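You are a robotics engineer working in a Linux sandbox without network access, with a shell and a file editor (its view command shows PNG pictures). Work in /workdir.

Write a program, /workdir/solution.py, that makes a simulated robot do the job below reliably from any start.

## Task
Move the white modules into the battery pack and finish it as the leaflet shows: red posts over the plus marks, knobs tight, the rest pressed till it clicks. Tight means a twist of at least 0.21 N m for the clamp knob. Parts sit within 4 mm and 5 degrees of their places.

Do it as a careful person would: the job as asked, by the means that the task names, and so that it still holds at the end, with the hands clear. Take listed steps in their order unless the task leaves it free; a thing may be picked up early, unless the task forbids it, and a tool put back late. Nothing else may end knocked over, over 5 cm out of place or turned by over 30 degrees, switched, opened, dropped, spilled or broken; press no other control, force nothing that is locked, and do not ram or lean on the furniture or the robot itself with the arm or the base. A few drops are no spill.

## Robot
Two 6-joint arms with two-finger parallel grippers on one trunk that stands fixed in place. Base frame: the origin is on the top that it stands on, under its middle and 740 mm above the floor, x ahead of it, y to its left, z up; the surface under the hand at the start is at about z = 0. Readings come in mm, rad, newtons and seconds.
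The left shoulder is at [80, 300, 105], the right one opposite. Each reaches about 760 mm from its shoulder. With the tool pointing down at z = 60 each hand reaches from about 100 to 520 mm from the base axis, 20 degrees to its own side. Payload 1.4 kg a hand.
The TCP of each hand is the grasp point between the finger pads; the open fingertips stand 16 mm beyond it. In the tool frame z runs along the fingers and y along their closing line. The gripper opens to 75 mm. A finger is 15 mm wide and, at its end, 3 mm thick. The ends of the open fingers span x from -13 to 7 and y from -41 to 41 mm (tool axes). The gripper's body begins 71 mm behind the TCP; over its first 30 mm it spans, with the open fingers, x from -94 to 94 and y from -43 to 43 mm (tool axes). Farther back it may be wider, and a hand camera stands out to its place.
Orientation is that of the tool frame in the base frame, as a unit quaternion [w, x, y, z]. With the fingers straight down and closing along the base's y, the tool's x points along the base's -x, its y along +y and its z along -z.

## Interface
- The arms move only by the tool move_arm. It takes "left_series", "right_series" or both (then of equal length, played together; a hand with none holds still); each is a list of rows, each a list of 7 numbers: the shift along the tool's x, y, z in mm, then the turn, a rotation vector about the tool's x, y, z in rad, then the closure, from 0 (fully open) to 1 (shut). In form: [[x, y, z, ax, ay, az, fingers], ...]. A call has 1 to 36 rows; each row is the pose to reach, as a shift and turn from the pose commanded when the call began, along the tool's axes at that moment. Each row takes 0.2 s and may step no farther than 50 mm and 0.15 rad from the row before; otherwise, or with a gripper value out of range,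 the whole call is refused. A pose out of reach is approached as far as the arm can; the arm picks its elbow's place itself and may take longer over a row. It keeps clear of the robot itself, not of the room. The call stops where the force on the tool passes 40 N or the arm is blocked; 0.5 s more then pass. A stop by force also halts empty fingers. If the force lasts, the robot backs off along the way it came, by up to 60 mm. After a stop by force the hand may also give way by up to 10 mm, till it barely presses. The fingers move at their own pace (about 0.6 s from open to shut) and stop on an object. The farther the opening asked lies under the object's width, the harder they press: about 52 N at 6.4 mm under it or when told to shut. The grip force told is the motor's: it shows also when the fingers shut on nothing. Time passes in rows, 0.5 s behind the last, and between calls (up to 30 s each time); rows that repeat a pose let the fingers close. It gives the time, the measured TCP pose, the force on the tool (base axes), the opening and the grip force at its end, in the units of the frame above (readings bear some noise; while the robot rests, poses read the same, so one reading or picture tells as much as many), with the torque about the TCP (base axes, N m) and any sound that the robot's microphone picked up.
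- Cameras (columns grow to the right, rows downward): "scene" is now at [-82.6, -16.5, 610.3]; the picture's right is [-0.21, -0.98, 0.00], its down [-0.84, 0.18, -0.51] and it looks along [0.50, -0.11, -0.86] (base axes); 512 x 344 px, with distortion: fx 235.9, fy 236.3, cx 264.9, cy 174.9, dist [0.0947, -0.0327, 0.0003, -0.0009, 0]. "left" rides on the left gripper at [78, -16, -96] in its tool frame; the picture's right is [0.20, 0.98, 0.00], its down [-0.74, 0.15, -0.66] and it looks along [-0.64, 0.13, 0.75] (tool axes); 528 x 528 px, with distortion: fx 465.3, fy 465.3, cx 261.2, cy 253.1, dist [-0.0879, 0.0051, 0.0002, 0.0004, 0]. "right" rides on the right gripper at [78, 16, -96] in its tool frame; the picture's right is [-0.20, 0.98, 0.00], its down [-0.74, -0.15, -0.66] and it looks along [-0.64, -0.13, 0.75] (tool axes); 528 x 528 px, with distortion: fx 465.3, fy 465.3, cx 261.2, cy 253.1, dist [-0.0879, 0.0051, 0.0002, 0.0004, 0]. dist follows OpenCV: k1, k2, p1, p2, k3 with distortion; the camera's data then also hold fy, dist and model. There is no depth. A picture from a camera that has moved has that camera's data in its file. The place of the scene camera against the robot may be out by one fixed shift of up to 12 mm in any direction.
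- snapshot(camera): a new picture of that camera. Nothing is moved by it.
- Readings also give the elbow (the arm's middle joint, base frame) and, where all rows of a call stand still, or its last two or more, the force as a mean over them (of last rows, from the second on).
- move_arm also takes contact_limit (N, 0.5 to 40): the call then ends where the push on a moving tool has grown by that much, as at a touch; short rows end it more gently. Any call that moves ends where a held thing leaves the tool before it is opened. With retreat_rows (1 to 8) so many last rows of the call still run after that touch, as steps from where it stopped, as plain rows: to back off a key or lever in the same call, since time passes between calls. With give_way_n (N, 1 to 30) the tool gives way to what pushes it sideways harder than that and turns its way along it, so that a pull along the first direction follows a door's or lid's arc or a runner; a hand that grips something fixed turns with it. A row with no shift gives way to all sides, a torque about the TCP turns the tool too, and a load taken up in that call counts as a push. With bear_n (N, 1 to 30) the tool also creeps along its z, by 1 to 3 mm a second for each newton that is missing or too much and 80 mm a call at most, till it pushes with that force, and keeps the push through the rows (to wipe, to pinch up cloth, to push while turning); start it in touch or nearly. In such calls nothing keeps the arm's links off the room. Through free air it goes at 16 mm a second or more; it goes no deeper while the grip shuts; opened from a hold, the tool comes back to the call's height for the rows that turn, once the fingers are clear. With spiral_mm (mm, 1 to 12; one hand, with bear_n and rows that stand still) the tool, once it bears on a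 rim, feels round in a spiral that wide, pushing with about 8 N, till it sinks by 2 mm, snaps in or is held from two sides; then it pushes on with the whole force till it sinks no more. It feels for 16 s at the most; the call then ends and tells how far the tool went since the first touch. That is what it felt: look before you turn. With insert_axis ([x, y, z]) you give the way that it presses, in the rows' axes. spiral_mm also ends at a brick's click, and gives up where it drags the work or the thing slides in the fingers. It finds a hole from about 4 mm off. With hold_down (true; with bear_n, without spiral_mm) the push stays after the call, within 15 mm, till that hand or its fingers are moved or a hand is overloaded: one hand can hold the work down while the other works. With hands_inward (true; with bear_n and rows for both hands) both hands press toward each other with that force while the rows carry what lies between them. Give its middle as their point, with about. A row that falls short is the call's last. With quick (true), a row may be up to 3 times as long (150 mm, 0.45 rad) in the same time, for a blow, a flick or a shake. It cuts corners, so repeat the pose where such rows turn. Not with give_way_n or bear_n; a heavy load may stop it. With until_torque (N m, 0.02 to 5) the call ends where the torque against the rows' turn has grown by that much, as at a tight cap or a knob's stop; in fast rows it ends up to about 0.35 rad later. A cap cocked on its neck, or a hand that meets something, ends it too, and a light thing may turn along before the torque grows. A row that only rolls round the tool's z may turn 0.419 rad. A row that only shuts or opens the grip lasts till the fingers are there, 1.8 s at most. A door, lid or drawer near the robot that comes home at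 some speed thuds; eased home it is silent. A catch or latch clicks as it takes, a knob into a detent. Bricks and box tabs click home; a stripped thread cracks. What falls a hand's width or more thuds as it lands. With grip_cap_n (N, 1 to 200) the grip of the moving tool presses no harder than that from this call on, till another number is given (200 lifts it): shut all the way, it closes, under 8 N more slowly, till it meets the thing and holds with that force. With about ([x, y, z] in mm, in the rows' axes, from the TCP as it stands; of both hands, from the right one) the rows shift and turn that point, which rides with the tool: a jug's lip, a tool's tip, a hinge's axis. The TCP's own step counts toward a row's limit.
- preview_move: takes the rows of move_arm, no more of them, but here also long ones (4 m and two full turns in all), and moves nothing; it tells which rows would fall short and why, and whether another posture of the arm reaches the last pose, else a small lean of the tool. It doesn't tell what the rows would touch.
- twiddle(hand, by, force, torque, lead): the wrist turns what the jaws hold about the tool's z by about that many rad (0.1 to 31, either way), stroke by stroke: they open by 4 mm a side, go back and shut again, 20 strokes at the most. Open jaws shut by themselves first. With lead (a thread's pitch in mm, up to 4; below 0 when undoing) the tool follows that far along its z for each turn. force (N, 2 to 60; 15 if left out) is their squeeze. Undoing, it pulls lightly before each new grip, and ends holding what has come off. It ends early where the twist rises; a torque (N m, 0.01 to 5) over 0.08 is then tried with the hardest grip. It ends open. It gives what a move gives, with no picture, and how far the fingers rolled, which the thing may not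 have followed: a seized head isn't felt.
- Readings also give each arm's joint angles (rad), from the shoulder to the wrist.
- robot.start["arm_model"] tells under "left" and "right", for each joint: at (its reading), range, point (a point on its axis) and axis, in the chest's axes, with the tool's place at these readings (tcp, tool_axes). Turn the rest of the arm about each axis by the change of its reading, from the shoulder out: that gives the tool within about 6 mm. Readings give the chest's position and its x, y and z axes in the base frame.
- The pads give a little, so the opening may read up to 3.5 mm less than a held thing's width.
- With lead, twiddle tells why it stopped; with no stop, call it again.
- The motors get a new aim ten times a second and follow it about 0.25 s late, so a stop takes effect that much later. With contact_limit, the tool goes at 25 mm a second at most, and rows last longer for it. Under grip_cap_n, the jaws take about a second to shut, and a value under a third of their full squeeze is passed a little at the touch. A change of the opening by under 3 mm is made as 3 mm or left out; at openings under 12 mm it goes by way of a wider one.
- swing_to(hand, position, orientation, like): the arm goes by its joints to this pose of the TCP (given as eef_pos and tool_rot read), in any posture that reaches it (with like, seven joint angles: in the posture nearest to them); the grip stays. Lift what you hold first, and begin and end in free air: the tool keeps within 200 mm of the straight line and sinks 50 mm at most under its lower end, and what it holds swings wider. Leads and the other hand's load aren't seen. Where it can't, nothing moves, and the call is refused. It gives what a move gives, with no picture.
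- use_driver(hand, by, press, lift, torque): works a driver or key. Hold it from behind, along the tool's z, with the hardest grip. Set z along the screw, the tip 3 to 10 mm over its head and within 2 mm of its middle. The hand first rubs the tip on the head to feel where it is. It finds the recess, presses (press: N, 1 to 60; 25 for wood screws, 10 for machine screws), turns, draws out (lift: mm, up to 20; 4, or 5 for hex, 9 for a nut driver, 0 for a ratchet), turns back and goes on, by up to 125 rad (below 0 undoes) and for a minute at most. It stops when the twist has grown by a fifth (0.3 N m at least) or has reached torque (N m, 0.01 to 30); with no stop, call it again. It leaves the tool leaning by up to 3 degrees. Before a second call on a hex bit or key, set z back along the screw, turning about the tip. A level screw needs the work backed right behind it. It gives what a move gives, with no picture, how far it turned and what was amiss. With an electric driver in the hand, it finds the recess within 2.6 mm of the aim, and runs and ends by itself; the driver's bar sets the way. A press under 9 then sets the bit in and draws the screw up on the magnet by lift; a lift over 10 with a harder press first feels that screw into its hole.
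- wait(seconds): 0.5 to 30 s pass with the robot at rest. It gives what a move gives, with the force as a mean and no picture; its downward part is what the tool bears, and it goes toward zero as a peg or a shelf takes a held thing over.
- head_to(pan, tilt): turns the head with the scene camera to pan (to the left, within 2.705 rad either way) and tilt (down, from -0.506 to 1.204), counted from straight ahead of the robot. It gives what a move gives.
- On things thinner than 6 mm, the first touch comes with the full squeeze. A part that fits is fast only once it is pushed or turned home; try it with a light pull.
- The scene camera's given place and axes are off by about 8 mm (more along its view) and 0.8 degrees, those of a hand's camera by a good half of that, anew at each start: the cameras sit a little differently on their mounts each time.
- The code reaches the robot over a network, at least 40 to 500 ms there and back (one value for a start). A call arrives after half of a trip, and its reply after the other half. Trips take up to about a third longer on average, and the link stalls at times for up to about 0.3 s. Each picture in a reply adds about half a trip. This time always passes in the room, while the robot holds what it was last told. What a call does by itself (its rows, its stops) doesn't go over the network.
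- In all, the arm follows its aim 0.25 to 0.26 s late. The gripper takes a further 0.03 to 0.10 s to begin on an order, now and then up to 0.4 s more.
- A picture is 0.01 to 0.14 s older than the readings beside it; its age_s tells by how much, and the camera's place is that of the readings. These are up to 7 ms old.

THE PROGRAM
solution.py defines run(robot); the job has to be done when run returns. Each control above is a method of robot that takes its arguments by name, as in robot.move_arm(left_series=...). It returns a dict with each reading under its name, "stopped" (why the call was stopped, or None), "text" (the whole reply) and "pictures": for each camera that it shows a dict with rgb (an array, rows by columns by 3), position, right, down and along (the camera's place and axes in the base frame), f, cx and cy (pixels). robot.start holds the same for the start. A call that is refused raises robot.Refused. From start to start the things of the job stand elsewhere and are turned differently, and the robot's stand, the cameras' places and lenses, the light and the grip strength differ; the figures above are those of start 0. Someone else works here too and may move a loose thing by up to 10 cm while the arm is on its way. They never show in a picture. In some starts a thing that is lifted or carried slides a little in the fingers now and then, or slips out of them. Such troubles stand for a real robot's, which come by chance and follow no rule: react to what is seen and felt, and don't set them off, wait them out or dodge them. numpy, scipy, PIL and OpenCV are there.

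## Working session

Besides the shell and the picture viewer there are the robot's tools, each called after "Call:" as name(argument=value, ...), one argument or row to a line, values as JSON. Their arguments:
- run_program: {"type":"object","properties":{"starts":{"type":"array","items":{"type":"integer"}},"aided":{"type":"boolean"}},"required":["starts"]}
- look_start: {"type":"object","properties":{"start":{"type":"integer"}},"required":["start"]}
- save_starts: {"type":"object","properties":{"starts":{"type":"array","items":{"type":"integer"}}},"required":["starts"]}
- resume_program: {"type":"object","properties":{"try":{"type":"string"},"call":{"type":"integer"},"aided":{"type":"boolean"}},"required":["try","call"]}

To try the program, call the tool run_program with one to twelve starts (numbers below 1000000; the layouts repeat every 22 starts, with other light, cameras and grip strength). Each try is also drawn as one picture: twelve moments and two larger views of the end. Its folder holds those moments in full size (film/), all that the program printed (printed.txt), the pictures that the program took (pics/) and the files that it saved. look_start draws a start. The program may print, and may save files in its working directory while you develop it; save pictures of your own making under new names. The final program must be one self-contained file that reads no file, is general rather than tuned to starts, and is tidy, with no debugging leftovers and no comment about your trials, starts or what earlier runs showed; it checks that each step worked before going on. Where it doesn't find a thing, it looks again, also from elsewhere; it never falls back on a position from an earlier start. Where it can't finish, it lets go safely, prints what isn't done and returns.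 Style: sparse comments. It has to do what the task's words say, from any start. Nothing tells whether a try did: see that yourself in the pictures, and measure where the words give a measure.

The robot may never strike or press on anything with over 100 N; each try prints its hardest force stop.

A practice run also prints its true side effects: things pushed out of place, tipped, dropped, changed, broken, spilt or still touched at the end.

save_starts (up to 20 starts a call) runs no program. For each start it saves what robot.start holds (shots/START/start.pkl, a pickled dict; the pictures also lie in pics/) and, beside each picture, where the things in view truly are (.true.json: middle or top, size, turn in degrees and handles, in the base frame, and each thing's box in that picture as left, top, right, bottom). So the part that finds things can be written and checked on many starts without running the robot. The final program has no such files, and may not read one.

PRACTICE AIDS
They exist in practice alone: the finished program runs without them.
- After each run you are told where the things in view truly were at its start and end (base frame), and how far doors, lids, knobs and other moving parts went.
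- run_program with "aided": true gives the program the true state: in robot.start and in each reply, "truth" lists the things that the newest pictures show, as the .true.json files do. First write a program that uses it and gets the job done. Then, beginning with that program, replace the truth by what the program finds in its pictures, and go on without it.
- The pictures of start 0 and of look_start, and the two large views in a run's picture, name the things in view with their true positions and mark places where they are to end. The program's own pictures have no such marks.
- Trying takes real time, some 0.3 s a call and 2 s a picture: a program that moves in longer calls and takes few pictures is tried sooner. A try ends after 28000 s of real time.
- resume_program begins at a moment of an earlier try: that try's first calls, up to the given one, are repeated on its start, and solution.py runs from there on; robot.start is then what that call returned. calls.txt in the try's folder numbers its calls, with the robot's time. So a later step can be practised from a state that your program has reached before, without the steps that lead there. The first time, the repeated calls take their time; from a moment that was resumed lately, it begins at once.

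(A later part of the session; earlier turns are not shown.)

```bash
cd /workdir; cat src/d_view.py src/e_world.py
```

```text
# Pictures, and the edges that a shape shows in them.

TABLE_RGB = np.array([94.0, 125.0, 155.0])


def lookup(img, uv):
    uv = np.asarray(uv, np.float32)
    grid = uv.reshape(-1, 2)
    pad = -len(grid) % 256
    grid = np.vstack([grid, np.zeros((pad + 256 * (not len(grid)), 2), np.float32)]).reshape(-1, 256, 2)
    out = cv2.remap(img, grid, None, cv2.INTER_LINEAR, borderMode=cv2.BORDER_REPLICATE)
    return out.reshape(-1, *img.shape[2:])[:uv.size // 2].reshape(*uv.shape[:-1], *img.shape[2:])


def table_colour(rgb):
    """The median colour of the blue top and the share of the picture that it fills."""
    c = rgb[::4, ::4].reshape(-1, 3).astype(float) + 10
    u, v = np.log(c[:, 0] / c[:, 1]), np.log(c[:, 2] / c[:, 1])
    blue = (v - u > 0.3) & (u > -0.75) & (u < -0.08) & (v > 0.05) & (c[:, 1] > 55)
    return (np.median(c[blue], axis=0) - 10, blue.mean()) if blue.sum() > 50 else (TABLE_RGB, 0.0)


class View:
    def __init__(self, picture, table=None):
        rgb = np.ascontiguousarray(picture["rgb"], np.uint8)
        self.h, self.w = rgb.shape[:2]
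        self.f = np.array([picture["f"], picture.get("fy", picture["f"])], float)
        self.c = np.array([picture["cx"], picture["cy"]], float)
        self.K = np.array([[self.f[0], 0, self.c[0]], [0, self.f[1], self.c[1]], [0, 0, 1]])
        dist = np.asarray(picture.get("dist", np.zeros(5)), float)
        mx, my = cv2.initUndistortRectifyMap(self.K, dist, None, self.K, (self.w, self.h), cv2.CV_32FC1)
        self.valid = ((mx > 1) & (my > 1) & (mx < self.w - 2) & (my < self.h - 2)).astype(np.float32)
        self.valid[[0, 1, -2, -1]] = self.valid[:, [0, 1, -2, -1]] = 0
        gain = (TABLE_RGB / (table_colour(rgb)[0] if table is None else table)).astype(np.float32)
        self.rgb = cv2.remap(rgb.astype(np.float32), mx, my, cv2.INTER_CUBIC, borderMode=cv2.BORDER_REPLICATE) * gain
        c = np.maximum(cv2.GaussianBlur(self.rgb, (0, 0), 0.6), 0) + 10
        u, v = np.log(c[..., 0] / c[..., 1]), np.log(c[..., 2] / c[..., 1])
        burnt = cv2.remap(rgb.min(2), mx, my, cv2.INTER_LINEAR) > 235
        self.glare = 0.7 * (cv2.remap(rgb[..., :2].min(2), mx, my, cv2.INTER_LINEAR) > 225).astype(np.float32)
        self.hue, self.sat = np.degrees(np.arctan2(v, u)), np.where(burnt, 0, np.hypot(u, v))
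        self.light = np.log(c.mean(2) / (TABLE_RGB.mean() + 10))
        axes = np.column_stack([picture["right"], picture["down"], picture["along"]])
        left, _, right = np.linalg.svd(axes)
        self.told = pose(picture["position"], left @ right)
        self.maps = {}

    def like(self, colour):
        """How well each pixel fits a colour, from 0 to 1."""
        colour = COLOUR_NAMES[colour] if not isinstance(colour, str) else colour
        if colour not in self.maps:
            hue, spread, s0, s1, l0, l1 = COLOURS[colour]
            s1 = s1 + 0.5 * np.clip(0.7 - np.exp(self.light), 0, 0.25) * (colour == "dark")
            off = np.maximum(np.abs((self.hue - hue + 180) % 360 - 180) - spread, 0) / 7
            pale = np.maximum(np.maximum(s0 - self.sat, self.sat - s1), 0) / (0.035 + 0.15 * s0)
            dim = np.maximum(np.maximum(math.log(l0 + 0.01) - self.light, self.light - math.log(l1)), 0) / 0.18
            self.maps[colour] = np.exp(-0.5 * (off ** 2 + pale ** 2 + dim ** 2)).astype(np.float32)
        return self.maps[colour]

    def likes(self, colours, uv):
        out = np.ones(uv.shape[:-1], np.float32)
        for c in np.unique(colours):
            if c != ANY:
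                out[colours == c] = lookup(np.maximum(self.like(c), self.glare) if c in METALS else self.like(c), uv[colours == c])
        return out

    def project(self, P):
        return P[..., :2] / np.maximum(P[..., 2:], 1.0) * self.f + self.c

    def rays(self, uv):
        uv = np.asarray(uv, float)
        return np.concatenate([(uv - self.c) / self.f, np.ones(uv.shape[:-1] + (1,))], -1)

    def on_level(self, camera, uv, z):
        d = self.rays(uv) @ camera[:3, :3].T
        return camera[:3, 3] + d * ((z - camera[2, 3]) / np.minimum(d[..., 2:], -0.02))


def cast(rays, camera, scene):
    """Inverse depth, colour and index of what rays (camera's frame) hit in scene, a list of (shape, pose)."""
    near = np.maximum(-(rays @ camera[2, :3]) / max(camera[2, 3], 1.0), 0)
    colour = np.where(near > 1 / 1100, TABLE, ANY)
    which = np.full(len(rays), -1)
    lengths = np.linalg.norm(rays, axis=1)
    for k, (shape, T) in enumerate(scene):
        M = inv(T) @ camera
        to = (shape.middle - M[:3, 3]) @ M[:3, :3]
        gap = to @ to - shape.radius ** 2
        rows = np.flatnonzero(rays @ to > math.sqrt(gap) * lengths) if gap > 0 else np.arange(len(rays))
        if len(rows):
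            w, solid = shape.cast(M[:3, 3], rays[rows] @ M[:3, :3].T)
            hit = w > near[rows]
            rows = rows[hit]
            near[rows], colour[rows], which[rows] = w[hit], shape.colours[solid[hit]], k
    return near, colour, which


class Edges:
    """Points on the edges that scene[index] shows, with their normals in the picture and the colours beside them."""

    def __init__(self, view, camera, scene, index, step=4.0, most=700, border=0):
        shape, T = scene[index]
        M = inv(camera) @ T
        front = shape.planes[:, :3] @ inv(M)[:3, 3] > shape.planes[:, 3]
        a, b, f1, f2, crease = shape.edges.T
        P = apply(M, shape.corners)
        ids = np.flatnonzero(((front[f1] != front[f2]) | (front[f1] & (crease > 0))) & (np.maximum(P[a, 2], P[b, 2]) > 30))
        A, B = P[a[ids]], P[b[ids]]
        za, zb = np.maximum(A[:, 2], 30), np.maximum(B[:, 2], 30)
        t0, t1 = (za - A[:, 2]) / (zb - A[:, 2] + 1e-9), 1 - (zb - B[:, 2]) / (za - B[:, 2] + 1e-9)
        count = np.linalg.norm(view.project(A + t1[:, None] * (B - A)) - view.project(A + t0[:, None] * (B - A)), axis=1) / step
        count = np.where(count > 0.35, np.clip(np.round(count), 1, 400), 0).astype(int)
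        k = np.repeat(np.arange(len(ids)), count)
        s = (np.arange(count.sum()) - (np.cumsum(count) - count)[k] + 0.5) / count[k]
        edge, t = ids[k], t0[k] + (t1 - t0)[k] * s * za[k] / (s * za[k] + (1 - s) * zb[k])
        along = P[b[edge]] - P[a[edge]]
        Q = P[a[edge]] + t[:, None] * along
        uv = view.project(Q)
        d = view.project(Q + 1e-3 * along) - uv
        normal = np.column_stack([-d[:, 1], d[:, 0]]) / (np.linalg.norm(d, axis=1, keepdims=True) + 1e-12)
        keep = (Q[:, 2] > 30) & (uv.min(1) > -border) & (uv[:, 0] < view.w + border) & (uv[:, 1] < view.h + border)
        keep = np.flatnonzero(keep if border else keep & (lookup(view.valid, uv) > 0.99))
        edge, t, Q, uv, normal = edge[keep], t[keep], Q[keep], uv[keep], normal[keep]

        reach = np.array([0, -0.7, 0.7, -2.2, 2.2])[:, None, None]
        near, colour, which = (v.reshape(5, -1) for v in cast(view.rays(uv + reach * normal).reshape(-1, 3), camera, scene))
        own = 1 / Q[:, 2]
        kink = np.abs(near[1] + near[2] - 2 * own) * view.f[0] / (0.7 * own)
        keep = (near[0] < 1 / (Q[:, 2] - 0.3)) & ((which[1] == index) | (which[2] == index))
        keep &= (near[3:].max(0) < 1 / (Q[:, 2] - 4)) | np.all((which[3:] == index) | (near[3:] < own), axis=0)
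        keep &= (colour[1] != colour[2]) | (kink > 0.5)
        keep &= (colour[3] != colour[4]) | (colour[1] == colour[2])
        keep &= (colour[1] == colour[3]) & (colour[2] == colour[4])
        keep = np.flatnonzero(keep)
        self.thinned = max(1.0, len(keep) / most)
        keep = keep[(np.arange(min(most, len(keep))) * self.thinned).astype(int)]
        self.edge, self.t, self.uv, self.normal = edge[keep], t[keep], uv[keep], normal[keep]
        self.points = apply(inv(M), Q[keep])
        self.left, self.right = colour[3, keep], colour[4, keep]
        self.telling = self.left != self.right
        self.length = step * self.thinned

    def __len__(self):
        return len(self.t)

    def search(self, view, reach, keep=3):
        """The likeliest places of each edge along its normal, and how well they fit."""
        s = np.arange(-reach - 3, reach + 3.1, 0.5)
        line = self.uv[:, None] + s[None, :, None] * self.normal[:, None]
        aside = 1.2 * self.normal[:, None, ::-1] * (1, -1)
        rgb = (lookup(view.rgb, line) + lookup(view.rgb, line + aside) + lookup(view.rgb, line - aside)) / 3
        grad = np.linalg.norm(rgb[:, 7:-1 - 2] + rgb[:, 6:-2 - 2] - rgb[:, 4:-4 - 2] - rgb[:, 3:-5 - 2], axis=2) / 3
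        line, s = line[:, 5:-5], s[6:-6]
        level = rgb[:, 6:-6].mean(2)
        before, here, after = grad[:, :-2], grad[:, 1:-1], grad[:, 2:]
        line = line[:, 1:-1]
        off = 2.5 * self.normal[:, None]
        score = (view.likes(self.left, line - off) + 0.02) * (view.likes(self.right, line + off) + 0.02)
        rising = np.sign(rgb[:, 8:-4].sum(2) - rgb[:, 4:-8].sum(2))
        score[rising * (SHADE[self.right] - SHADE[self.left])[:, None] == -2] = 0
        floor = (2.5 + 0.04 * level) ** 2
        score = score * here ** 2 / (here ** 2 + floor * np.where(self.telling, 4, 1)[:, None])
        score *= (here >= before) & (here > after) & (lookup(view.valid, line) > 0.99)
        place = s + 0.25 * np.clip((after - before) / np.maximum(2 * here - before - after, 1e-6), -1, 1)
        best = np.argsort(-score, axis=1)[:, :keep]
        self.found, self.score = np.take_along_axis(place, best, 1), np.take_along_axis(score, best, 1)
        self.score[~self.telling] *= 0.5
        return self

    def errors(self, view, M, sigma):
        """The points in the camera's frame at pose M, how far each lies off its found edge, and its weight."""
        Q = apply(M, self.points)
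        r = self.found - np.sum((view.project(Q) - self.uv) * self.normal, axis=1)[:, None]
        w = self.score * np.exp(-0.5 * (r / sigma) ** 2)
        total = w.sum(1)
        return Q, (w * r).sum(1) / (total + 1e-9), total / (total + 0.15)

    def jacobian(self, view, Q, about=0.0):
        """Derivatives of the errors by a shift and a turn of the points, in the camera's frame."""
        g = self.normal * view.f / Q[:, 2:]
        g = np.column_stack([g, -np.sum(g * Q[:, :2], axis=1) / Q[:, 2]])
        return np.hstack([g, np.cross(Q - about, g)])

    def agreement(self, view, uv, gap=2.5):
        """How well the colours beside the edges fit if these stand at uv (edges by guesses by 2), for each guess."""
        k = self.telling
        off = gap * self.normal[k][:, None]
        fit = view.likes(self.left[k], uv[k] - off) * view.likes(self.right[k], uv[k] + off)
        swapped = view.likes(self.left[k], uv[k] + off) * view.likes(self.right[k], uv[k] - off)
        inside = lookup(view.valid, uv[k])
        return ((fit - 0.7 * swapped * fit) * inside).sum(0) / (0.5 * inside.sum(0) + 0.5 * k.sum() + 1e-6)


# What is believed about the arms' errors, the cameras and the things: one Kalman filter.

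TOLD_MOUNT = {"left": pose((78.3, -16.15, -95.4), rot((-0.5997, -0.4876, 1.3035))),
              "right": pose((78.1, 16.2, -97.9), rot((-0.5147, -0.6328, 1.6893)))}
OFFSET, FLEX, PLAY, BASE, SLACK, MOUNT = (slice(6 * k, 6 * k + 6) for k in range(6))
ARM_MEAN = np.concatenate([np.zeros(6), np.array([0, 0.04, -0.04, 0.42, 0.55, 0]) * DEG,
                           np.array([-0.18, -0.05, 0, -0.07, -0.13, -0.09]) * DEG, spread((0, 0, -1.3), (0, -1, 0)), np.zeros(12)])
ARM_SD = np.concatenate([np.array([0.7, 0.7, 0.7, 2.4, 1.6, 3.2]) * DEG, np.array([0, 0.05, 0.06, 0.15, 0.15, 0]) * DEG,
                         np.full(6, 0.06 * DEG), spread((9, 4, 2.5), (0.4, 0.5, 0)), spread(0.35, 0.09), spread(3.5, 0.3)])
ON_TABLE = spread((60, 60, 0.15), (0.1, 0.1, 15))
LYING = spread((60, 60, 0.8), (2.5, 2.5, 15))


class Thing:
    def __init__(self, kind, T, at):
        self.kind, self.shape, self.T, self.at = kind, kind.shape, T, at
        self.hand, self.width = None, 0.0
        self.loose, self.fallen, self.dropped = kind.mass > 0, False, False
        self.support = self.setbacks = self.unseen = self.votes = 0

    def __repr__(self):
        return self.kind.name


class Posture:
    """An arm as it is read: its joints, the way each moved last, the finger gap and the force that it exerts."""

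    def __init__(self, hand):
        self.hand, self.q, self.way, self.gap, self.push = hand, np.zeros(6), np.zeros(6), 75.0, np.zeros(6)
        self.held = None
        self.seen_at = None

    def weight(self, frames):
        torque = own_weight(frames)
        if self.held:
            centre = apply(frames[-1] @ self.held.T, self.held.shape.middle)
            torque = torque + torque_of(frames, centre, np.array([0, 0, -9.81 * self.held.kind.mass]))
        return torque


class World:
    def __init__(self):
        self.arms = {hand: Posture(hand) for hand in HANDS}
        self.at = {"left": slice(0, 36), "right": slice(36, 72), "scene": slice(72, 78)}
        self.x = np.concatenate([ARM_MEAN, ARM_MEAN, np.zeros(6)])
        self.x[self.at["right"]][MOUNT][2] = 2.5
        self.P = np.diag(np.concatenate([ARM_SD, ARM_SD, spread(10, 0.7)]) ** 2)
        self.head, self.things, self.spare = None, [], []
        self.rng = np.random.default_rng(0)

    def all(self, kind):
        return [thing for thing in self.things if thing.kind is kind]

    def add(self, kind, T, sd, like=None):
        if not self.spare:
            self.spare.append(slice(len(self.P), len(self.P) + 6))
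            self.P = np.pad(self.P, (0, 6))
        thing = Thing(kind, T, self.spare.pop())
        self.things.append(thing)
        self.define(thing, T, sd, like)
        return thing

    def remove(self, thing):
        self.things.remove(thing)
        self.spare.append(thing.at)

    def define(self, thing, T, sd, like=None):
        """Sets a thing's pose anew; like, a pose and its derivatives, is what it stands or hangs on."""
        thing.T = T
        J = np.zeros((6, len(self.P)))
        if like is not None:
            J[:, :like[1].shape[1]] = lever(T[:3, 3] - like[0][:3, 3]) @ like[1]
        JP = J @ self.P
        self.P[thing.at], self.P[:, thing.at] = JP, JP.T
        self.P[thing.at, thing.at] = JP @ J.T + np.diag(sd ** 2)

    def loosen(self, at, sd, arm=np.zeros(3)):
        self.P[at, at] += lever(arm) @ np.diag(sd ** 2) @ lever(arm).T

    def shake(self, things, shift):
        """Allows for things having slid by that much on the table, all together."""
        J = np.zeros((len(self.P), 6))
        for thing in things:
            J[thing.at] = lever(thing.T[:3, 3] - things[0].T[:3, 3]) * spread((shift, shift, 0), (0, 0, shift / 4))
        self.P += J @ J.T

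    def attach(self, thing, hand, grasp):
        """Hands a thing over to the fingers, which centre it and square it up as they shut."""
        (T, JT), (W, JW) = self.tool(hand, True), self.place(thing)
        kept = np.array([1, 0, 1, 0, 1, 0])
        off = kept * difference(inv(T) @ W @ grasp.T, np.eye(4))
        J = kept[:, None] * (both_turned(T).T @ (lever(T[:3, 3] - W[:3, 3]) @ JW - JT))
        thing.hand, thing.width, self.arms[hand].held = hand, grasp.width, thing
        thing.setbacks = thing.unseen = 0
        self.define(thing, nudged(np.eye(4), off) @ inv(grasp.T), np.zeros(6), (np.eye(4), J))
        self.loosen(thing.at, spread((0.6, 0.4, 0.6), (0.7, 1.5, 0.7)), thing.T[:3, 3])

    def detach(self, thing, T, sd, like):
        self.arms[thing.hand].held, thing.hand = None, None
        self.define(thing, T, sd, like)

    def arm_pose(self, hand, q, way, derivatives=False):
        x, arm = self.x[self.at[hand]], self.arms[hand]
        weight = arm.weight(chain(hand, q)) - arm.push
        frames = chain(hand, q + x[OFFSET] + x[FLEX] * weight + x[PLAY] * way)
        foot = pose(arm_foot(hand))
        base = nudged(foot, x[BASE]) @ inv(foot)
        T = nudged(base @ frames[-1], x[SLACK])
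        if not derivatives:
            return T
        J, joints = np.zeros((6, len(self.P))), both_turned(base) @ jacobian(frames)
        J[:, self.at[hand]][:, :30] = np.hstack([joints, joints * weight, joints * way, lever(T[:3, 3] - foot[:3, 3]), np.eye(6)])
        return T, J

    def tool(self, hand, derivatives=False):
        return self.arm_pose(hand, self.arms[hand].q, self.arms[hand].way, derivatives)

    def joints_for(self, hand, T, way):
        """The readings at which the tool truly stands at T."""
        q = within_limits(self.rough_joints(hand, T)[0])
        for _ in range(2):
            q = reach(hand, T @ inv(self.arm_pose(hand, q, way)) @ fk(hand, q))
        return q

    def rough_joints(self, hand, tools):
        """Roughly the readings for one or many poses of the tool, and how far they stay inside the arm's limits."""
        x, foot = self.x[self.at[hand]], pose(arm_foot(hand))
        return ik(hand, foot @ inv(nudged(foot, x[BASE])) @ tools, x[OFFSET])

    def links(self, hand, q):
        return chain(hand, q + self.x[self.at[hand]][OFFSET])

    def riding(self, hand, local, at):
        T, J = self.tool(hand, True)
        J = lever(T[:3, :3] @ local[:3, 3]) @ J
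        J[:, at] += both_turned(T)
        return T @ local, J

    def mount(self, hand):
        return nudged(TOLD_MOUNT[hand], self.x[self.at[hand]][MOUNT])

    def camera(self, eye):
        if eye in HANDS:
            return self.riding(eye, self.mount(eye), slice(self.at[eye].stop - 6, self.at[eye].stop))
        J = np.zeros((6, len(self.P)))
        J[:, self.at[eye]] = np.eye(6)
        return nudged(self.head, self.x[self.at[eye]]), J

    def place(self, thing):
        if thing.hand:
            return self.riding(thing.hand, thing.T, thing.at)
        J = np.zeros((6, len(self.P)))
        J[:, thing.at] = np.eye(6)
        return thing.T, J

    def where(self, thing):
        return self.tool(thing.hand) @ thing.T if thing.hand else thing.T

    def robot_parts(self, eye=None):
        parts = [(TRUNK, np.eye(4))]
        for hand, arm in self.arms.items():
            parts.append((gripper_shape(round(arm.gap, 1)), self.tool(hand)))
            if hand != eye:
                parts += list(zip(LINKS, self.links(hand, arm.q)))
        return parts

    def scene(self, eye):
        return [(thing.shape, self.where(thing)) for thing in self.things] + self.robot_parts(eye)

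    def aim(self, eye, view):
        """Takes in where a camera stood for a picture."""
        if eye in HANDS:
            arm = self.arms[eye]
            arm.q = ik(eye, view.told @ inv(TOLD_MOUNT[eye]))[0]
            moved = 9.0 if arm.seen_at is None else np.abs(arm.q - arm.seen_at).max()
            keep, arm.seen_at = math.exp(-moved / 0.5 - 0.1 * (moved > 0.002)), arm.q
            at = slice(self.at[eye].start + SLACK.start, self.at[eye].start + SLACK.stop)
            self.x[at] *= keep
            self.P[at] *= keep
            self.P[:, at] *= keep
            self.loosen(at, ARM_SD[SLACK] * math.sqrt(1 - keep ** 2))
        else:
            if self.head is not None:
                self.loosen(self.at[eye], spread(8, 0.7) * angle_between(self.head, view.told))
            self.head = view.told

    def state(self):
        return self.x.copy(), [thing.T for thing in self.things]

    def set_state(self, state, change=None):
        self.x = state[0].copy() if change is None else state[0] + change[:len(self.x)]
        for thing, T in zip(self.things, state[1]):
            thing.T = T if change is None else nudged(T, change[thing.at])

    def relative(self, eye, thing):
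        """The pose of a thing (None: the eye's own gripper) in a camera's frame, and its derivatives."""
        C, JC = self.camera(eye)
        T, JT = self.place(thing) if thing else self.tool(eye, True)
        return C, inv(C) @ T, both_turned(C).T @ (JT - lever(T[:3, 3] - C[:3, 3]) @ JC)

    def sweep(self, view, edges, M, S):
        """The best change of pose M, of covariance S, by the colours beside the edges."""
        Q = apply(M, edges.points)
        values, vectors = np.linalg.eigh(S)
        L = vectors * np.sqrt(np.maximum(values, 0))
        moves = L[:3].T + np.cross(L[3:].T, (Q - M[:3, 3])[:, None])
        B = (moves[..., :2] - moves[..., 2:] * (Q[:, :2] / Q[:, 2:])[:, None]) * view.f / Q[:, None, 2:]
        values, vectors = np.linalg.eigh(np.einsum("nji,nki->jk", B, B) / len(B))
        pixels = np.sqrt(np.maximum(values, 1e-9))
        if pixels.max() < 1.8 or edges.telling.sum() < 6:
            return np.zeros(6), min(pixels.max(), 6.0)
        B = np.einsum("nji,jk->nik", B, vectors).astype(np.float32)
        guesses = self.rng.normal(size=(int(np.clip(20 * np.prod(np.maximum(1, pixels / 2.5)), 150, 5000)), 6)) * 1.3
        guesses[0] = 0
        size = np.clip(0.12 * np.ptp(edges.uv, axis=0).min(), 1.5, 4.5)
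        for gap, jitter in ((size, 3.0), (min(size, 3.0), 1.5), (min(size, 2.5), 0.0)):
            uv = edges.uv[:, None].astype(np.float32) + (B @ guesses.T.astype(np.float32)).transpose(0, 2, 1)
            best = guesses[np.argsort(0.004 * np.sum(guesses ** 2, axis=1) - edges.agreement(view, uv, gap))[:20]]
            guesses = np.vstack([best, np.repeat(best, 15, 0) + self.rng.normal(size=(300, 6)) * np.minimum(jitter / pixels, 0.5)])
        return L @ vectors @ best[0], 2.5

    def best_fit(self, eye, view, thing, doubts, arm):
        """Fits a thing under ever wider doubts, of which a wider one has to do clearly better; gives whether it fits."""
        state, P = self.state(), self.P
        best = (0.2, state, P)
        for level, doubt in enumerate(doubts):
            self.set_state(state)
            self.P = P.copy()
            self.loosen(thing.at, doubt, arm)
            merit = (self.fit(eye, view, thing, least=0.27, gate=45) or 0) - 0.11 * level
            best = max(best, (merit, self.state(), self.P), key=lambda option: option[0])
            if best[0] > 0.66 - 0.22 * level:
                break
        self.set_state(best[1])
        self.P = best[2]
        self.last_merit = best[0] #dbg
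        return best[2] is not P

    def fit(self, eye, view, thing, near=None, least=0.36, gate=30.0):
        """Fits a thing's edges in a picture; if the least share of them fits, takes the result in and gives its merit."""
        start, change = self.state(), np.zeros(len(self.P))
        index = self.things.index(thing) if thing else len(self.things) + 1 + (eye == "right") * (1 + len(LINKS))
        floor = np.diag((spread(0.12, 0.08) if eye in HANDS else spread(1.5, 0.8)) ** 2)
        C, M, H = self.relative(eye, thing)
        S = H @ self.P @ H.T + floor
        edges = Edges(view, C, self.scene(eye), index, step=5 if eye in HANDS else 2.5, most=220)
        if len(edges) < 8:
            return None
        searched = S
        if near is not None:
            N = both_turned(C).T @ np.diag(near ** -2.0) @ both_turned(C)
            searched = np.linalg.inv(np.linalg.inv(S) + N)
        offset, doubt = self.sweep(view, edges, M, searched)
        for sigma in (doubt, 1.2, 0.7) if doubt > 1.5 else (1.3, 0.7):
            pull = np.linalg.solve(S, offset)
            change = self.P @ H.T @ pull
            self.set_state(start, change)
            C, M, H = self.relative(eye, thing)
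            S, base = H @ self.P @ H.T + floor, H @ change
            edges = Edges(view, C, self.scene(eye), index, step=3.5 if eye in HANDS else 2, most=500)
            if len(edges) < 8:
                self.set_state(start)
                return None
            edges.search(view, math.ceil(2 * sigma + 1.5))
            offset = base + floor @ pull
            for wide in (1.5, 1, 1):
                moved = nudged(M, offset - base)
                Q, r, w = edges.errors(view, moved, wide * sigma)
                if thing is None:
                    w = w * (edges.points[:, 2] > -42) * edges.telling
                J = edges.jacobian(view, Q, moved[:3, 3])
                weighted = J.T * w * min(1, edges.length / 25) / (0.3 + 0.3 * sigma) ** 2
                A = weighted @ J
                offset = S @ np.linalg.solve(np.eye(6) + A @ S, A @ offset + weighted @ r)
        pull = np.linalg.solve(S, offset)
        faint = min(0.3, (0.4 * edges.telling.sum() + 4) / ((~edges.telling).sum() + 1))
        counted = np.where(edges.telling, 1.0, faint) * (True if thing else edges.points[:, 2] > -42)
        share = float(counted @ w / (counted.sum() + 2))
        self.last_fit = dict(edges=edges, w=w, M=moved, surprise=float(pull @ offset), share=share) #dbg
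        if share < least or pull @ offset > gate:
            self.set_state(start)
            return None
        PH = self.P @ H.T
        self.set_state(start, PH @ pull)
        self.P -= PH @ np.linalg.solve(np.eye(6) + A @ S, A) @ PH.T
        self.P = (self.P + self.P.T) / 2
        return share - 0.004 * pull @ offset
```

```bash
cd /workdir; cat src/f_find.py
```

```text
# Finding things in a picture by their colours.

def rests_period(kind, rest):
    return kind.period if abs(rest[2, 2]) > 0.9 else 2 * math.pi


class Finder:
    def __init__(self, world, ground, eye, view):
        self.ground, self.eye, self.view = ground, eye, view
        self.lifts = {FRAME: (14, 0) if world.all(REST) else (14,), SPACER: (6, 0)}
        self.cell = 1 if eye == "scene" else 3
        columns, rows = np.meshgrid(np.arange(0, view.w, self.cell), np.arange(0, view.h, self.cell))
        self.uv = np.stack([columns, rows], -1).astype(np.float32)
        self.rays = view.rays(self.uv).reshape(-1, 3)
        self.camera = world.camera(eye)[0]
        self.near = np.zeros(columns.shape, np.float32)
        self.known = np.full(columns.shape, -1)
        self.cover(world.scene(eye))

    def cover(self, scene):
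        near, colour, which = (v.reshape(self.near.shape) for v in cast(self.rays, self.camera, scene))
        hit = (which >= 0) & (near > self.near)
        self.near[hit], self.known[hit] = near[hit], colour[hit]

    def seeds(self, kind, most):
        """Middles of the patches of a kind's colour that nothing known accounts for."""
        view, level = self.view, apply(kind.rests[0], kind.anchor)[2]
        ground = view.on_level(self.camera, self.uv, level)
        depth = (ground - self.camera[:3, 3]) @ self.camera[:3, 2]
        usable = self.ground.holds(ground) & (depth < (1200 if self.eye == "scene" else 620))
        taken = cv2.dilate((self.known >= 0).astype(np.uint8), np.ones((3, 3), np.uint8)) > 0
        like = (view.like(kind.colour) * view.valid)[::self.cell, ::self.cell] * usable * ~taken
        patch = min(kind.shape.radius * 0.35, 40) if kind not in (CHASSIS, MODULE) else 12
        size = patch * view.f[0] / np.median(depth[usable]) / self.cell if usable.any() else 1
        around = cv2.GaussianBlur(view.like(kind.colour)[::self.cell, ::self.cell].copy(), (0, 0), 3 * max(size, 1))
        like = cv2.GaussianBlur(like, (0, 0), max(size, 1)) - around * (kind.shape.radius < 60)
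        reach = 2 * int(max(size, 1.5)) + 1
        rows, columns = np.nonzero((like >= cv2.dilate(like, np.ones((reach, reach), np.uint8))) & (like > 0.1))
        order = np.argsort(-like[rows, columns])[:most]
        return ground[rows[order], columns[order]]

    def match(self, kind, poses, slide):
        """The best of these poses, each shifted in the picture by up to slide (mm): its score and the pose."""
        view, camera, shape = self.view, self.camera, kind.shape
        into = inv(camera)
        middle = apply(into @ poses[0], shape.middle)
        corners = np.vstack([apply(into @ T, shape.hull) for T in poses])
        if corners[:, 2].min() < 40:
            return -1.0, poses[0]
        uv = view.project(corners)
        step = max(shape.radius * view.f[0] / middle[2] / (30 if shape.radius > 100 else 17), 0.7)
        pad = int(slide * view.f[0] / middle[2] / step) + 1
        low, count = uv.min(0) - (3 + pad) * step, np.minimum(np.ptp(uv, axis=0) / step, 150).astype(int) + 7 + 2 * pad
        grid = low + step * np.stack(np.meshgrid(np.arange(count[0]), np.arange(count[1])), -1)
        hidden = lookup(self.near, grid / self.cell)
        shown = lookup(view.valid, grid) * (hidden < 1 / (middle[2] + 0.2 * shape.radius))
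        table = lookup(view.like("table"), grid)
        inside = {c: shown * ((lookup(view.like(c), grid) if c != ANY else 0.7 - 0.7 * table) * 1.3 - 0.3 - 0.7 * table)
                  for c in np.unique(shape.colours)}
        main = np.bincount(shape.colours, [np.prod(np.sort(np.ptp(s.corners, axis=0))[1:]) for s in shape.solids]).argmax()
        around = shown * (hidden == 0) * (table - (lookup(view.like(main), grid) if main != ANY else 0))
        inner = grid[pad:-pad, pad:-pad]
        rays, best = view.rays(inner).reshape(-1, 3), (-1.0, poses[0])
        for T in poses:
            M = inv(T) @ camera
            near, solid = (v.reshape(inner.shape[:2]) for v in shape.cast(M[:3, 3], rays @ M[:3, :3].T))
            body = near > 0
            ring = (cv2.dilate(body.astype(np.uint8), np.ones((5, 5), np.uint8)) > 0) & ~body
            total, weights = 0.0, 1e-6
            for evidence, mask in [(around, ring)] + [(inside[c], body & (shape.colours[solid] == c)) for c in inside]:
                if mask.any():
                    weight = math.sqrt(mask.sum())
                    total = total + cv2.matchTemplate(evidence.astype(np.float32), mask.astype(np.float32), cv2.TM_CCORR) / weight
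                    weights += weight
            if body.any() and total.max() / weights > best[0]:
                shift = (np.array(np.unravel_index(total.argmax(), total.shape))[::-1] - pad) * step
                centre = apply(T, shape.middle)
                there = view.on_level(camera, view.project(apply(into, centre)) + shift, centre[2])
                best = (float(total.max() / weights), shifted(T, there - centre))
        return best

    def guess(self, kind, seed, rest):
        period = rests_period(kind, rest)
        stride = min(0.3, 14 / kind.shape.radius)
        yaws = np.linspace(0, period, math.ceil(period / stride), endpoint=False)
        anchor, eye = apply(rest, kind.anchor), self.camera[:3, 3]
        seed = eye + (seed - eye) * (anchor[2] - eye[2]) / (seed[2] - eye[2])
        poses = [flat(*seed[:2], yaw) @ pose((-anchor[0], -anchor[1], 0)) @ rest for yaw in yaws]
        score, T = self.match(kind, poses, 20 if kind in (CHASSIS, MODULE) else 0.7 * kind.shape.radius)
        if score > 0.1:
            centre = pose(apply(T, kind.shape.middle) * (1, 1, 0))
            turns = np.linspace(-1, 1, 7) * min(stride, period / 2) if period > 0.1 else [0]
            score, T = self.match(kind, [centre @ flat(0, 0, a) @ inv(centre) @ T for a in turns], 0.12 * kind.shape.radius)
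        return score, T

    def leaflet(self):
        """The leaflet's pose by its lower edge: paper behind it, table before it and beside its ends."""
        def strip(x0, x1, y0, y1):
            return np.array([(x, y, 0) for x in np.linspace(x0, x1, 9) for y in (y0, y1)])

        view, into = self.view, inv(self.camera)
        taken = cv2.dilate((self.known >= 0).astype(np.float32), np.ones((3, 3), np.uint8))
        paper, table = view.like("paper") * view.valid * (1 - taken), np.maximum(view.like("table") * view.valid, 0.7 * taken)
        parts = ((paper, strip(-200, 200, 5, 14)), (table, strip(-200, 200, -14, -7)), (table, strip(224, 250, -4, 12)),
                 (table, strip(-250, -224, -4, 12)), (paper, strip(170, 200, 5, 14)), (paper, strip(-200, -170, 5, 14)),
                 (1 - table, strip(-190, 190, 50, 110)))
        places = np.stack(np.meshgrid(np.arange(330, 740, 4), np.arange(-520, 521, 8), 0), -1).reshape(-1, 1, 3)
        best = (0.0, None)
        for yaw in np.arange(-0.5, 0.51, 0.04) - math.pi / 2:
            score, left = np.ones(len(places)), np.arange(len(places))
            for evidence, points in parts:
                uv = view.project(apply(into, places[left] + points @ rz(yaw).T))
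                score[left] *= 0.15 + 0.85 * lookup(evidence, uv).mean(1)
                left = left[score[left] > max(best[0], 0.02)]
            if len(left):
                k = left[score[left].argmax()]
                best = (float(score[k]), flat(*places[k, 0, :2], yaw))
        return best

    def guesses(self, kind, least, fallen):
        if kind is LEAFLET:
            found = [self.leaflet()] if self.eye == "scene" else []
        else:
            rests = [shifted(rest, (0, 0, lift)) for rest in kind.rests for lift in self.lifts.get(kind, (0,))]
            found = [self.guess(kind, seed, rest) for seed in self.seeds(kind, 6 + kind.count) for rest in rests + kind.falls * fallen]
        return [guess for guess in found if guess[0] > least]


class Ground:
    """Where the table has been seen, in cells of 10 mm."""

    def __init__(self):
        self.points = np.stack(np.meshgrid(np.arange(-150, 851, 10.0), np.arange(-950, 951, 10.0), 0.0), -1)[:, :, 0]
        self.table = np.zeros(self.points.shape[:2], bool)
        self.bare, self.outline = self.table.copy(), self.table.astype(np.uint8)

    def under(self, scene):
        mask = np.zeros(self.table.shape, np.uint8)
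        for shape, T in scene:
            for solid in shape.solids if shape is TRUNK else [shape]:
                cells = (apply(T, solid.corners) - self.points[0, 0])[:, :2] / 10
                cv2.fillConvexPoly(mask, cv2.convexHull(np.round(cells).astype(np.int32)), 1)
        return mask

    def note(self, view, camera, scene):
        Q = apply(inv(camera), self.points)
        bare = (Q[..., 2] > 50) & (Q[..., 2] < 1200) & (lookup(view.like("table") * view.valid, view.project(Q)) > 0.6)
        self.bare |= bare
        self.table |= bare | (cv2.dilate(self.under(scene), np.ones((3, 3), np.uint8)) > 0)
        cells = cv2.findNonZero(cv2.morphologyEx(self.table.astype(np.uint8), cv2.MORPH_OPEN, np.ones((5, 5), np.uint8)))
        if cells is not None:
            cv2.fillConvexPoly(self.outline, cv2.convexHull(cells), 1)

    def holds(self, P):
        return lookup(cv2.erode(self.outline, np.ones((3, 3), np.uint8)), (P - self.points[0, 0])[..., :2] / 10) > 0

    def near(self, point, reach):
        return np.exp(-np.sum((self.points - point)[..., :2] ** 2, axis=-1) / reach ** 2)

    def room(self, obstacles):
        free = cv2.morphologyEx(self.table.astype(np.uint8), cv2.MORPH_CLOSE, np.ones((2, 2), np.uint8)) & ~self.under(obstacles)
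        return 10 * cv2.distanceTransform(free, cv2.DIST_L2, 5)

    def unexplained(self, scene):
        """For each cell, how much table about it has neither been seen bare nor lies by something known."""
        known = cv2.dilate(self.under(scene), np.ones((3, 3), np.uint8))
        open_cells = cv2.erode(self.outline, np.ones((5, 5), np.uint8)) & ~known & ~self.bare
        return cv2.GaussianBlur(open_cells.astype(np.float32), (0, 0), 3)


LARGE = (CHASSIS, FRAME, MODULE, FULL_RACK)
SEARCH_ORDER = ((CHASSIS,), (FRAME, MODULE, FULL_RACK), (LEAFLET,), (LINK, PLUG, MONITOR, KNOB), (STAND,), (SPACER, RED_CAP, BLACK_CAP))


class Eyes:
    def __init__(self, robot, world):
        self.robot, self.world, self.ground = robot, world, Ground()
        self.tables, self.leads = {eye: [] for eye in world.at}, []
        self.last_seen, self.lost = {}, set()

    def view_of(self, eye, picture):
        colour, share = table_colour(picture["rgb"])
        if share > 0.12:
            self.tables[eye].append(colour)
        view = View(picture, np.median(self.tables[eye], axis=0) if self.tables[eye] else colour)
        self.world.aim(eye, view)
        return view

    def take(self, eye):
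        return self.view_of(eye, self.robot.snapshot(camera=eye)["pictures"][eye])

    def lose(self, thing, fallen=True):
        if thing in self.world.things:
            self.world.remove(thing)
        self.last_seen[thing.kind] = thing.T[:3, 3]
        self.lost |= {thing.kind} if fallen else set()
        self.ground.bare &= self.ground.near(thing.T[:3, 3], 170) < 0.37

    def drop_guesses(self):
        """Forgets what rests on the head's camera as it was before the hands' cameras corrected it."""
        self.leads, self.ground.bare[:] = [], False
        for leaflet in self.world.all(LEAFLET):
            self.world.remove(leaflet)

    def lacks(self, kind):
        if kind in (FULL_RACK, SPACER) and bool(self.world.all(RACK)) != (kind is SPACER):
            return False
        return len(self.world.all(kind)) < kind.count

    def missing(self):
        return [kind for group in SEARCH_ORDER for kind in group if self.lacks(kind)]

    def shown(self, eye, view, thing):
        """The share of a thing that should show in a picture, and how much of that shows bare table instead."""
        camera, T = self.world.camera(eye)[0], self.world.where(thing)
        Q = apply(inv(camera) @ T, thing.shape.hull)
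        uv = view.project(Q)
        if Q[:, 2].max() < 30 or np.any(uv.max(0) < 0) or np.any(uv.min(0) > (view.w, view.h)):
            return 0.0, 0.0
        low, high = np.maximum(uv.min(0), -300), np.minimum(uv.max(0), 830)
        uv = np.stack(np.meshgrid(*np.linspace(low, high, 22).T), -1).reshape(-1, 2)
        uv = uv[cast(view.rays(uv), camera, [(thing.shape, T)])[2] == 0]
        if not len(uv):
            return 0.0, 0.0
        free = (cast(view.rays(uv), camera, self.world.scene(eye))[2] == self.world.things.index(thing)) * lookup(view.valid, uv)
        return float(free.mean()), float(free @ lookup(view.like("table"), uv) / (free.sum() + 1))

    def in_range(self, eye, things, farthest):
        camera, order = self.world.camera(eye)[0], []
        for thing in things:
            x, y, z = apply(inv(camera) @ self.world.where(thing), thing.shape.middle)
            if z < farthest + thing.shape.radius and max(abs(x), abs(y)) < (1.15 if eye == "scene" else 0.6) * z + 1.3 * thing.shape.radius:
                order.append(thing)
        return sorted(order, key=lambda t: KINDS.index(t.kind))

    def track(self, eye, view, things, farthest=520):
        """Fits the things that are in range; gives those that fit."""
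        return [t for t in self.in_range(eye, things, farthest) if self.world.fit(eye, view, t)]

    def look(self, eye, view=None):
        """Takes in a picture: known things are fitted, those that have gone are dropped, missing ones are sought."""
        view, world = view or self.take(eye), self.world
        farthest = 520 if eye in HANDS else 1100
        known = [t for t in world.things if t.kind is not LEAFLET and not t.hand]
        fitted = self.track(eye, view, known, farthest)
        for thing in self.in_range(eye, known, farthest):
            if thing in fitted:
                thing.support = min(thing.support + (eye in HANDS), 3)
            elif thing.loose or thing.kind is STAND:
                share, bare = self.shown(eye, view, thing)
                thing.support -= eye in HANDS and share > 0.6
                if share > 0.5 and bare > 0.55:
                    self.lose(thing)
                elif thing.support < 0:
                    dbg('DISPROVED', thing, thing.T[:3, 3]) #dbg
                    self.lose(thing, fallen=False)
        self.ground.note(view, world.camera(eye)[0], [(t.shape, t.T) for t in world.things if not t.hand])
        fitted += self.discover(eye, view)
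        for thing in fitted if eye in HANDS else ():
            if thing.kind is STAND:
                self.orient(eye, view, thing)
        return fitted

    def merit(self, eye, view, thing, T):
        """How well a thing's edges would fit a picture at that pose; nothing is taken in."""
        state, P = self.world.state(), self.world.P.copy()
        thing.T = T
        merit = self.world.fit(eye, view, thing, spread(3, 3), 0.2) or 0.0
        self.world.set_state(state)
        self.world.P = P
        return merit

    def orient(self, eye, view, stand):
        """The stand's ends look much alike, so every close view has a vote on which is which."""
        turned = stand.T @ flat(0, 0, math.pi)
        stand.votes += self.merit(eye, view, stand, stand.T) - self.merit(eye, view, stand, turned)
        if stand.votes < 0:
            dbg('stand votes %.2f' % stand.votes) #dbg
            stand.T, stand.votes = turned, -stand.votes

    def is_upended(self, eye, view, thing):
        """Whether a fallen link or cap has turned out to be the other way up; only the holes in its foot tell."""
        M, circle = inv(self.world.camera(eye)[0]) @ self.world.where(thing), np.array([rz(a)[0] for a in np.arange(12) * math.pi / 6])
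        facing = -unit(apply(M, thing.shape.middle)) @ M[:3, 2]
        for x in thing.kind.holes if thing.dropped and abs(facing) > 0.4 else ():
            uv = view.project(apply(M, np.array([2.5 * circle, 7.3 * circle]) + (x, 0, thing.shape.high[2] * (facing > 0))))
            which = cast(view.rays(uv).reshape(-1, 3), self.world.camera(eye)[0], self.world.scene(eye))[2].reshape(2, -1)
            free = (which == self.world.things.index(thing)) & (lookup(view.valid, uv) > 0.99)
            if free.sum(1).min() > 7:
                light, sat = ([np.median(ring[used]) for ring, used in zip(lookup(image, uv), free)] for image in (view.light, view.sat))
                hollow = light[0] < light[1] - 0.12 and sat[0] > 0.4 * sat[1] - 0.1
                thing.votes += abs(facing) * (1 if hollow == (facing < 0) else -1)
                dbg('holes facing %.2f light %.2f %.2f sat %.2f %.2f votes %.2f' % (facing, *light, *sat, thing.votes)) #dbg
        upended = thing.votes < 0
        if upended:
            thing.T, thing.votes, thing.fallen = thing.T @ pose(2 * thing.shape.middle, rx(math.pi)), -thing.votes, True
        return upended

    def rating(self, eye, view, score, T, kind):
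        """How likely a guess is: by its colours, from near by also by its edges, and less so if it has the part fallen over."""
        if eye in HANDS and score > 0.25 and kind.falls:
            thing = self.world.add(kind, T, LYING)
            score += 1.3 * self.merit(eye, view, thing, T)
            self.world.remove(thing)
        return score - 0.12 * kind.has_fallen(T)

    def discover(self, eye, view):
        finder, found = Finder(self.world, self.ground, eye, view) if self.missing() else None, []
        for group in SEARCH_ORDER:
            guesses = [(*guess, kind) for kind in group if self.lacks(kind) for guess in finder.guesses(kind, 0.15, kind in self.lost)]
            for score, T, kind in sorted(guesses, key=lambda guess: -self.rating(eye, view, *guess)):
                if self.lacks(kind) and (kind is LEAFLET or self.is_vacant(kind, T)):
                    plain = score > 0.25 if eye in HANDS or kind is LEAFLET else score > 0.42 and kind in LARGE
                    if kind is STAND:
                        plain = plain and score > 0.5 and np.linalg.norm((T - finder.camera)[:3, 3]) < 420
                    new = self.confirm(eye, view, kind, T) if plain else []
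                    if new:
                        finder.cover([(thing.shape, thing.T) for thing in new])
                    elif kind is not LEAFLET:
                        self.leads.append((kind, T, score))
                    found += new
        return found

    def is_vacant(self, kind, T, overlap=10.0, without=None):
        others = [(t.shape, t.T) for t in self.world.things if not t.hand and t.kind is not LEAFLET and t is not without]
        centre = apply(T, kind.shape.middle)[None]
        return all(gap_between(kind.shape, T, shape, at, 1) > -overlap and shape.distance(apply(inv(at), centre), 1) > 0
                   for shape, at in others + [(TRUNK, np.eye(4))])

    def confirm(self, eye, view, kind, T):
        """Adds a thing where its edges bear the guess out, with what belongs to it."""
        world = self.world
        thing = world.add(kind, T, LYING if kind in (MONITOR, PLUG) or T[2, 2] < 0.9 else ON_TABLE)
        thing.fallen, thing.dropped = kind.has_fallen(T), kind in self.lost
        if kind is LEAFLET:
            return [thing]
        least = (0.5 if eye in HANDS else 0.35) + 0.03 * thing.fallen
        shows = self.shown(eye, view, thing)[0] > (0.4 if kind in LARGE else 0.6) + 0.15 * thing.fallen
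        if not shows or not world.fit(eye, view, thing, spread(3, 3), least) or not self.is_vacant(kind, thing.T, 4.5, thing):
            world.remove(thing)
            return []
        like, tight = world.place(thing), spread((1, 1, 0.1), (0.2, 0.2, 0.7))
        if kind is FULL_RACK:
            spacers = [world.add(SPACER, thing.T @ slot, tight, like) for slot in SLOTS]
            rack = world.add(RACK, thing.T, tight, world.place(thing))
            world.remove(thing)
            return spacers + [rack]
        if kind is FRAME and not world.all(REST):
            return [thing, world.add(REST, shifted(thing.T, (0, 0, -14)), 3 * tight, like)]
        return [thing]
```

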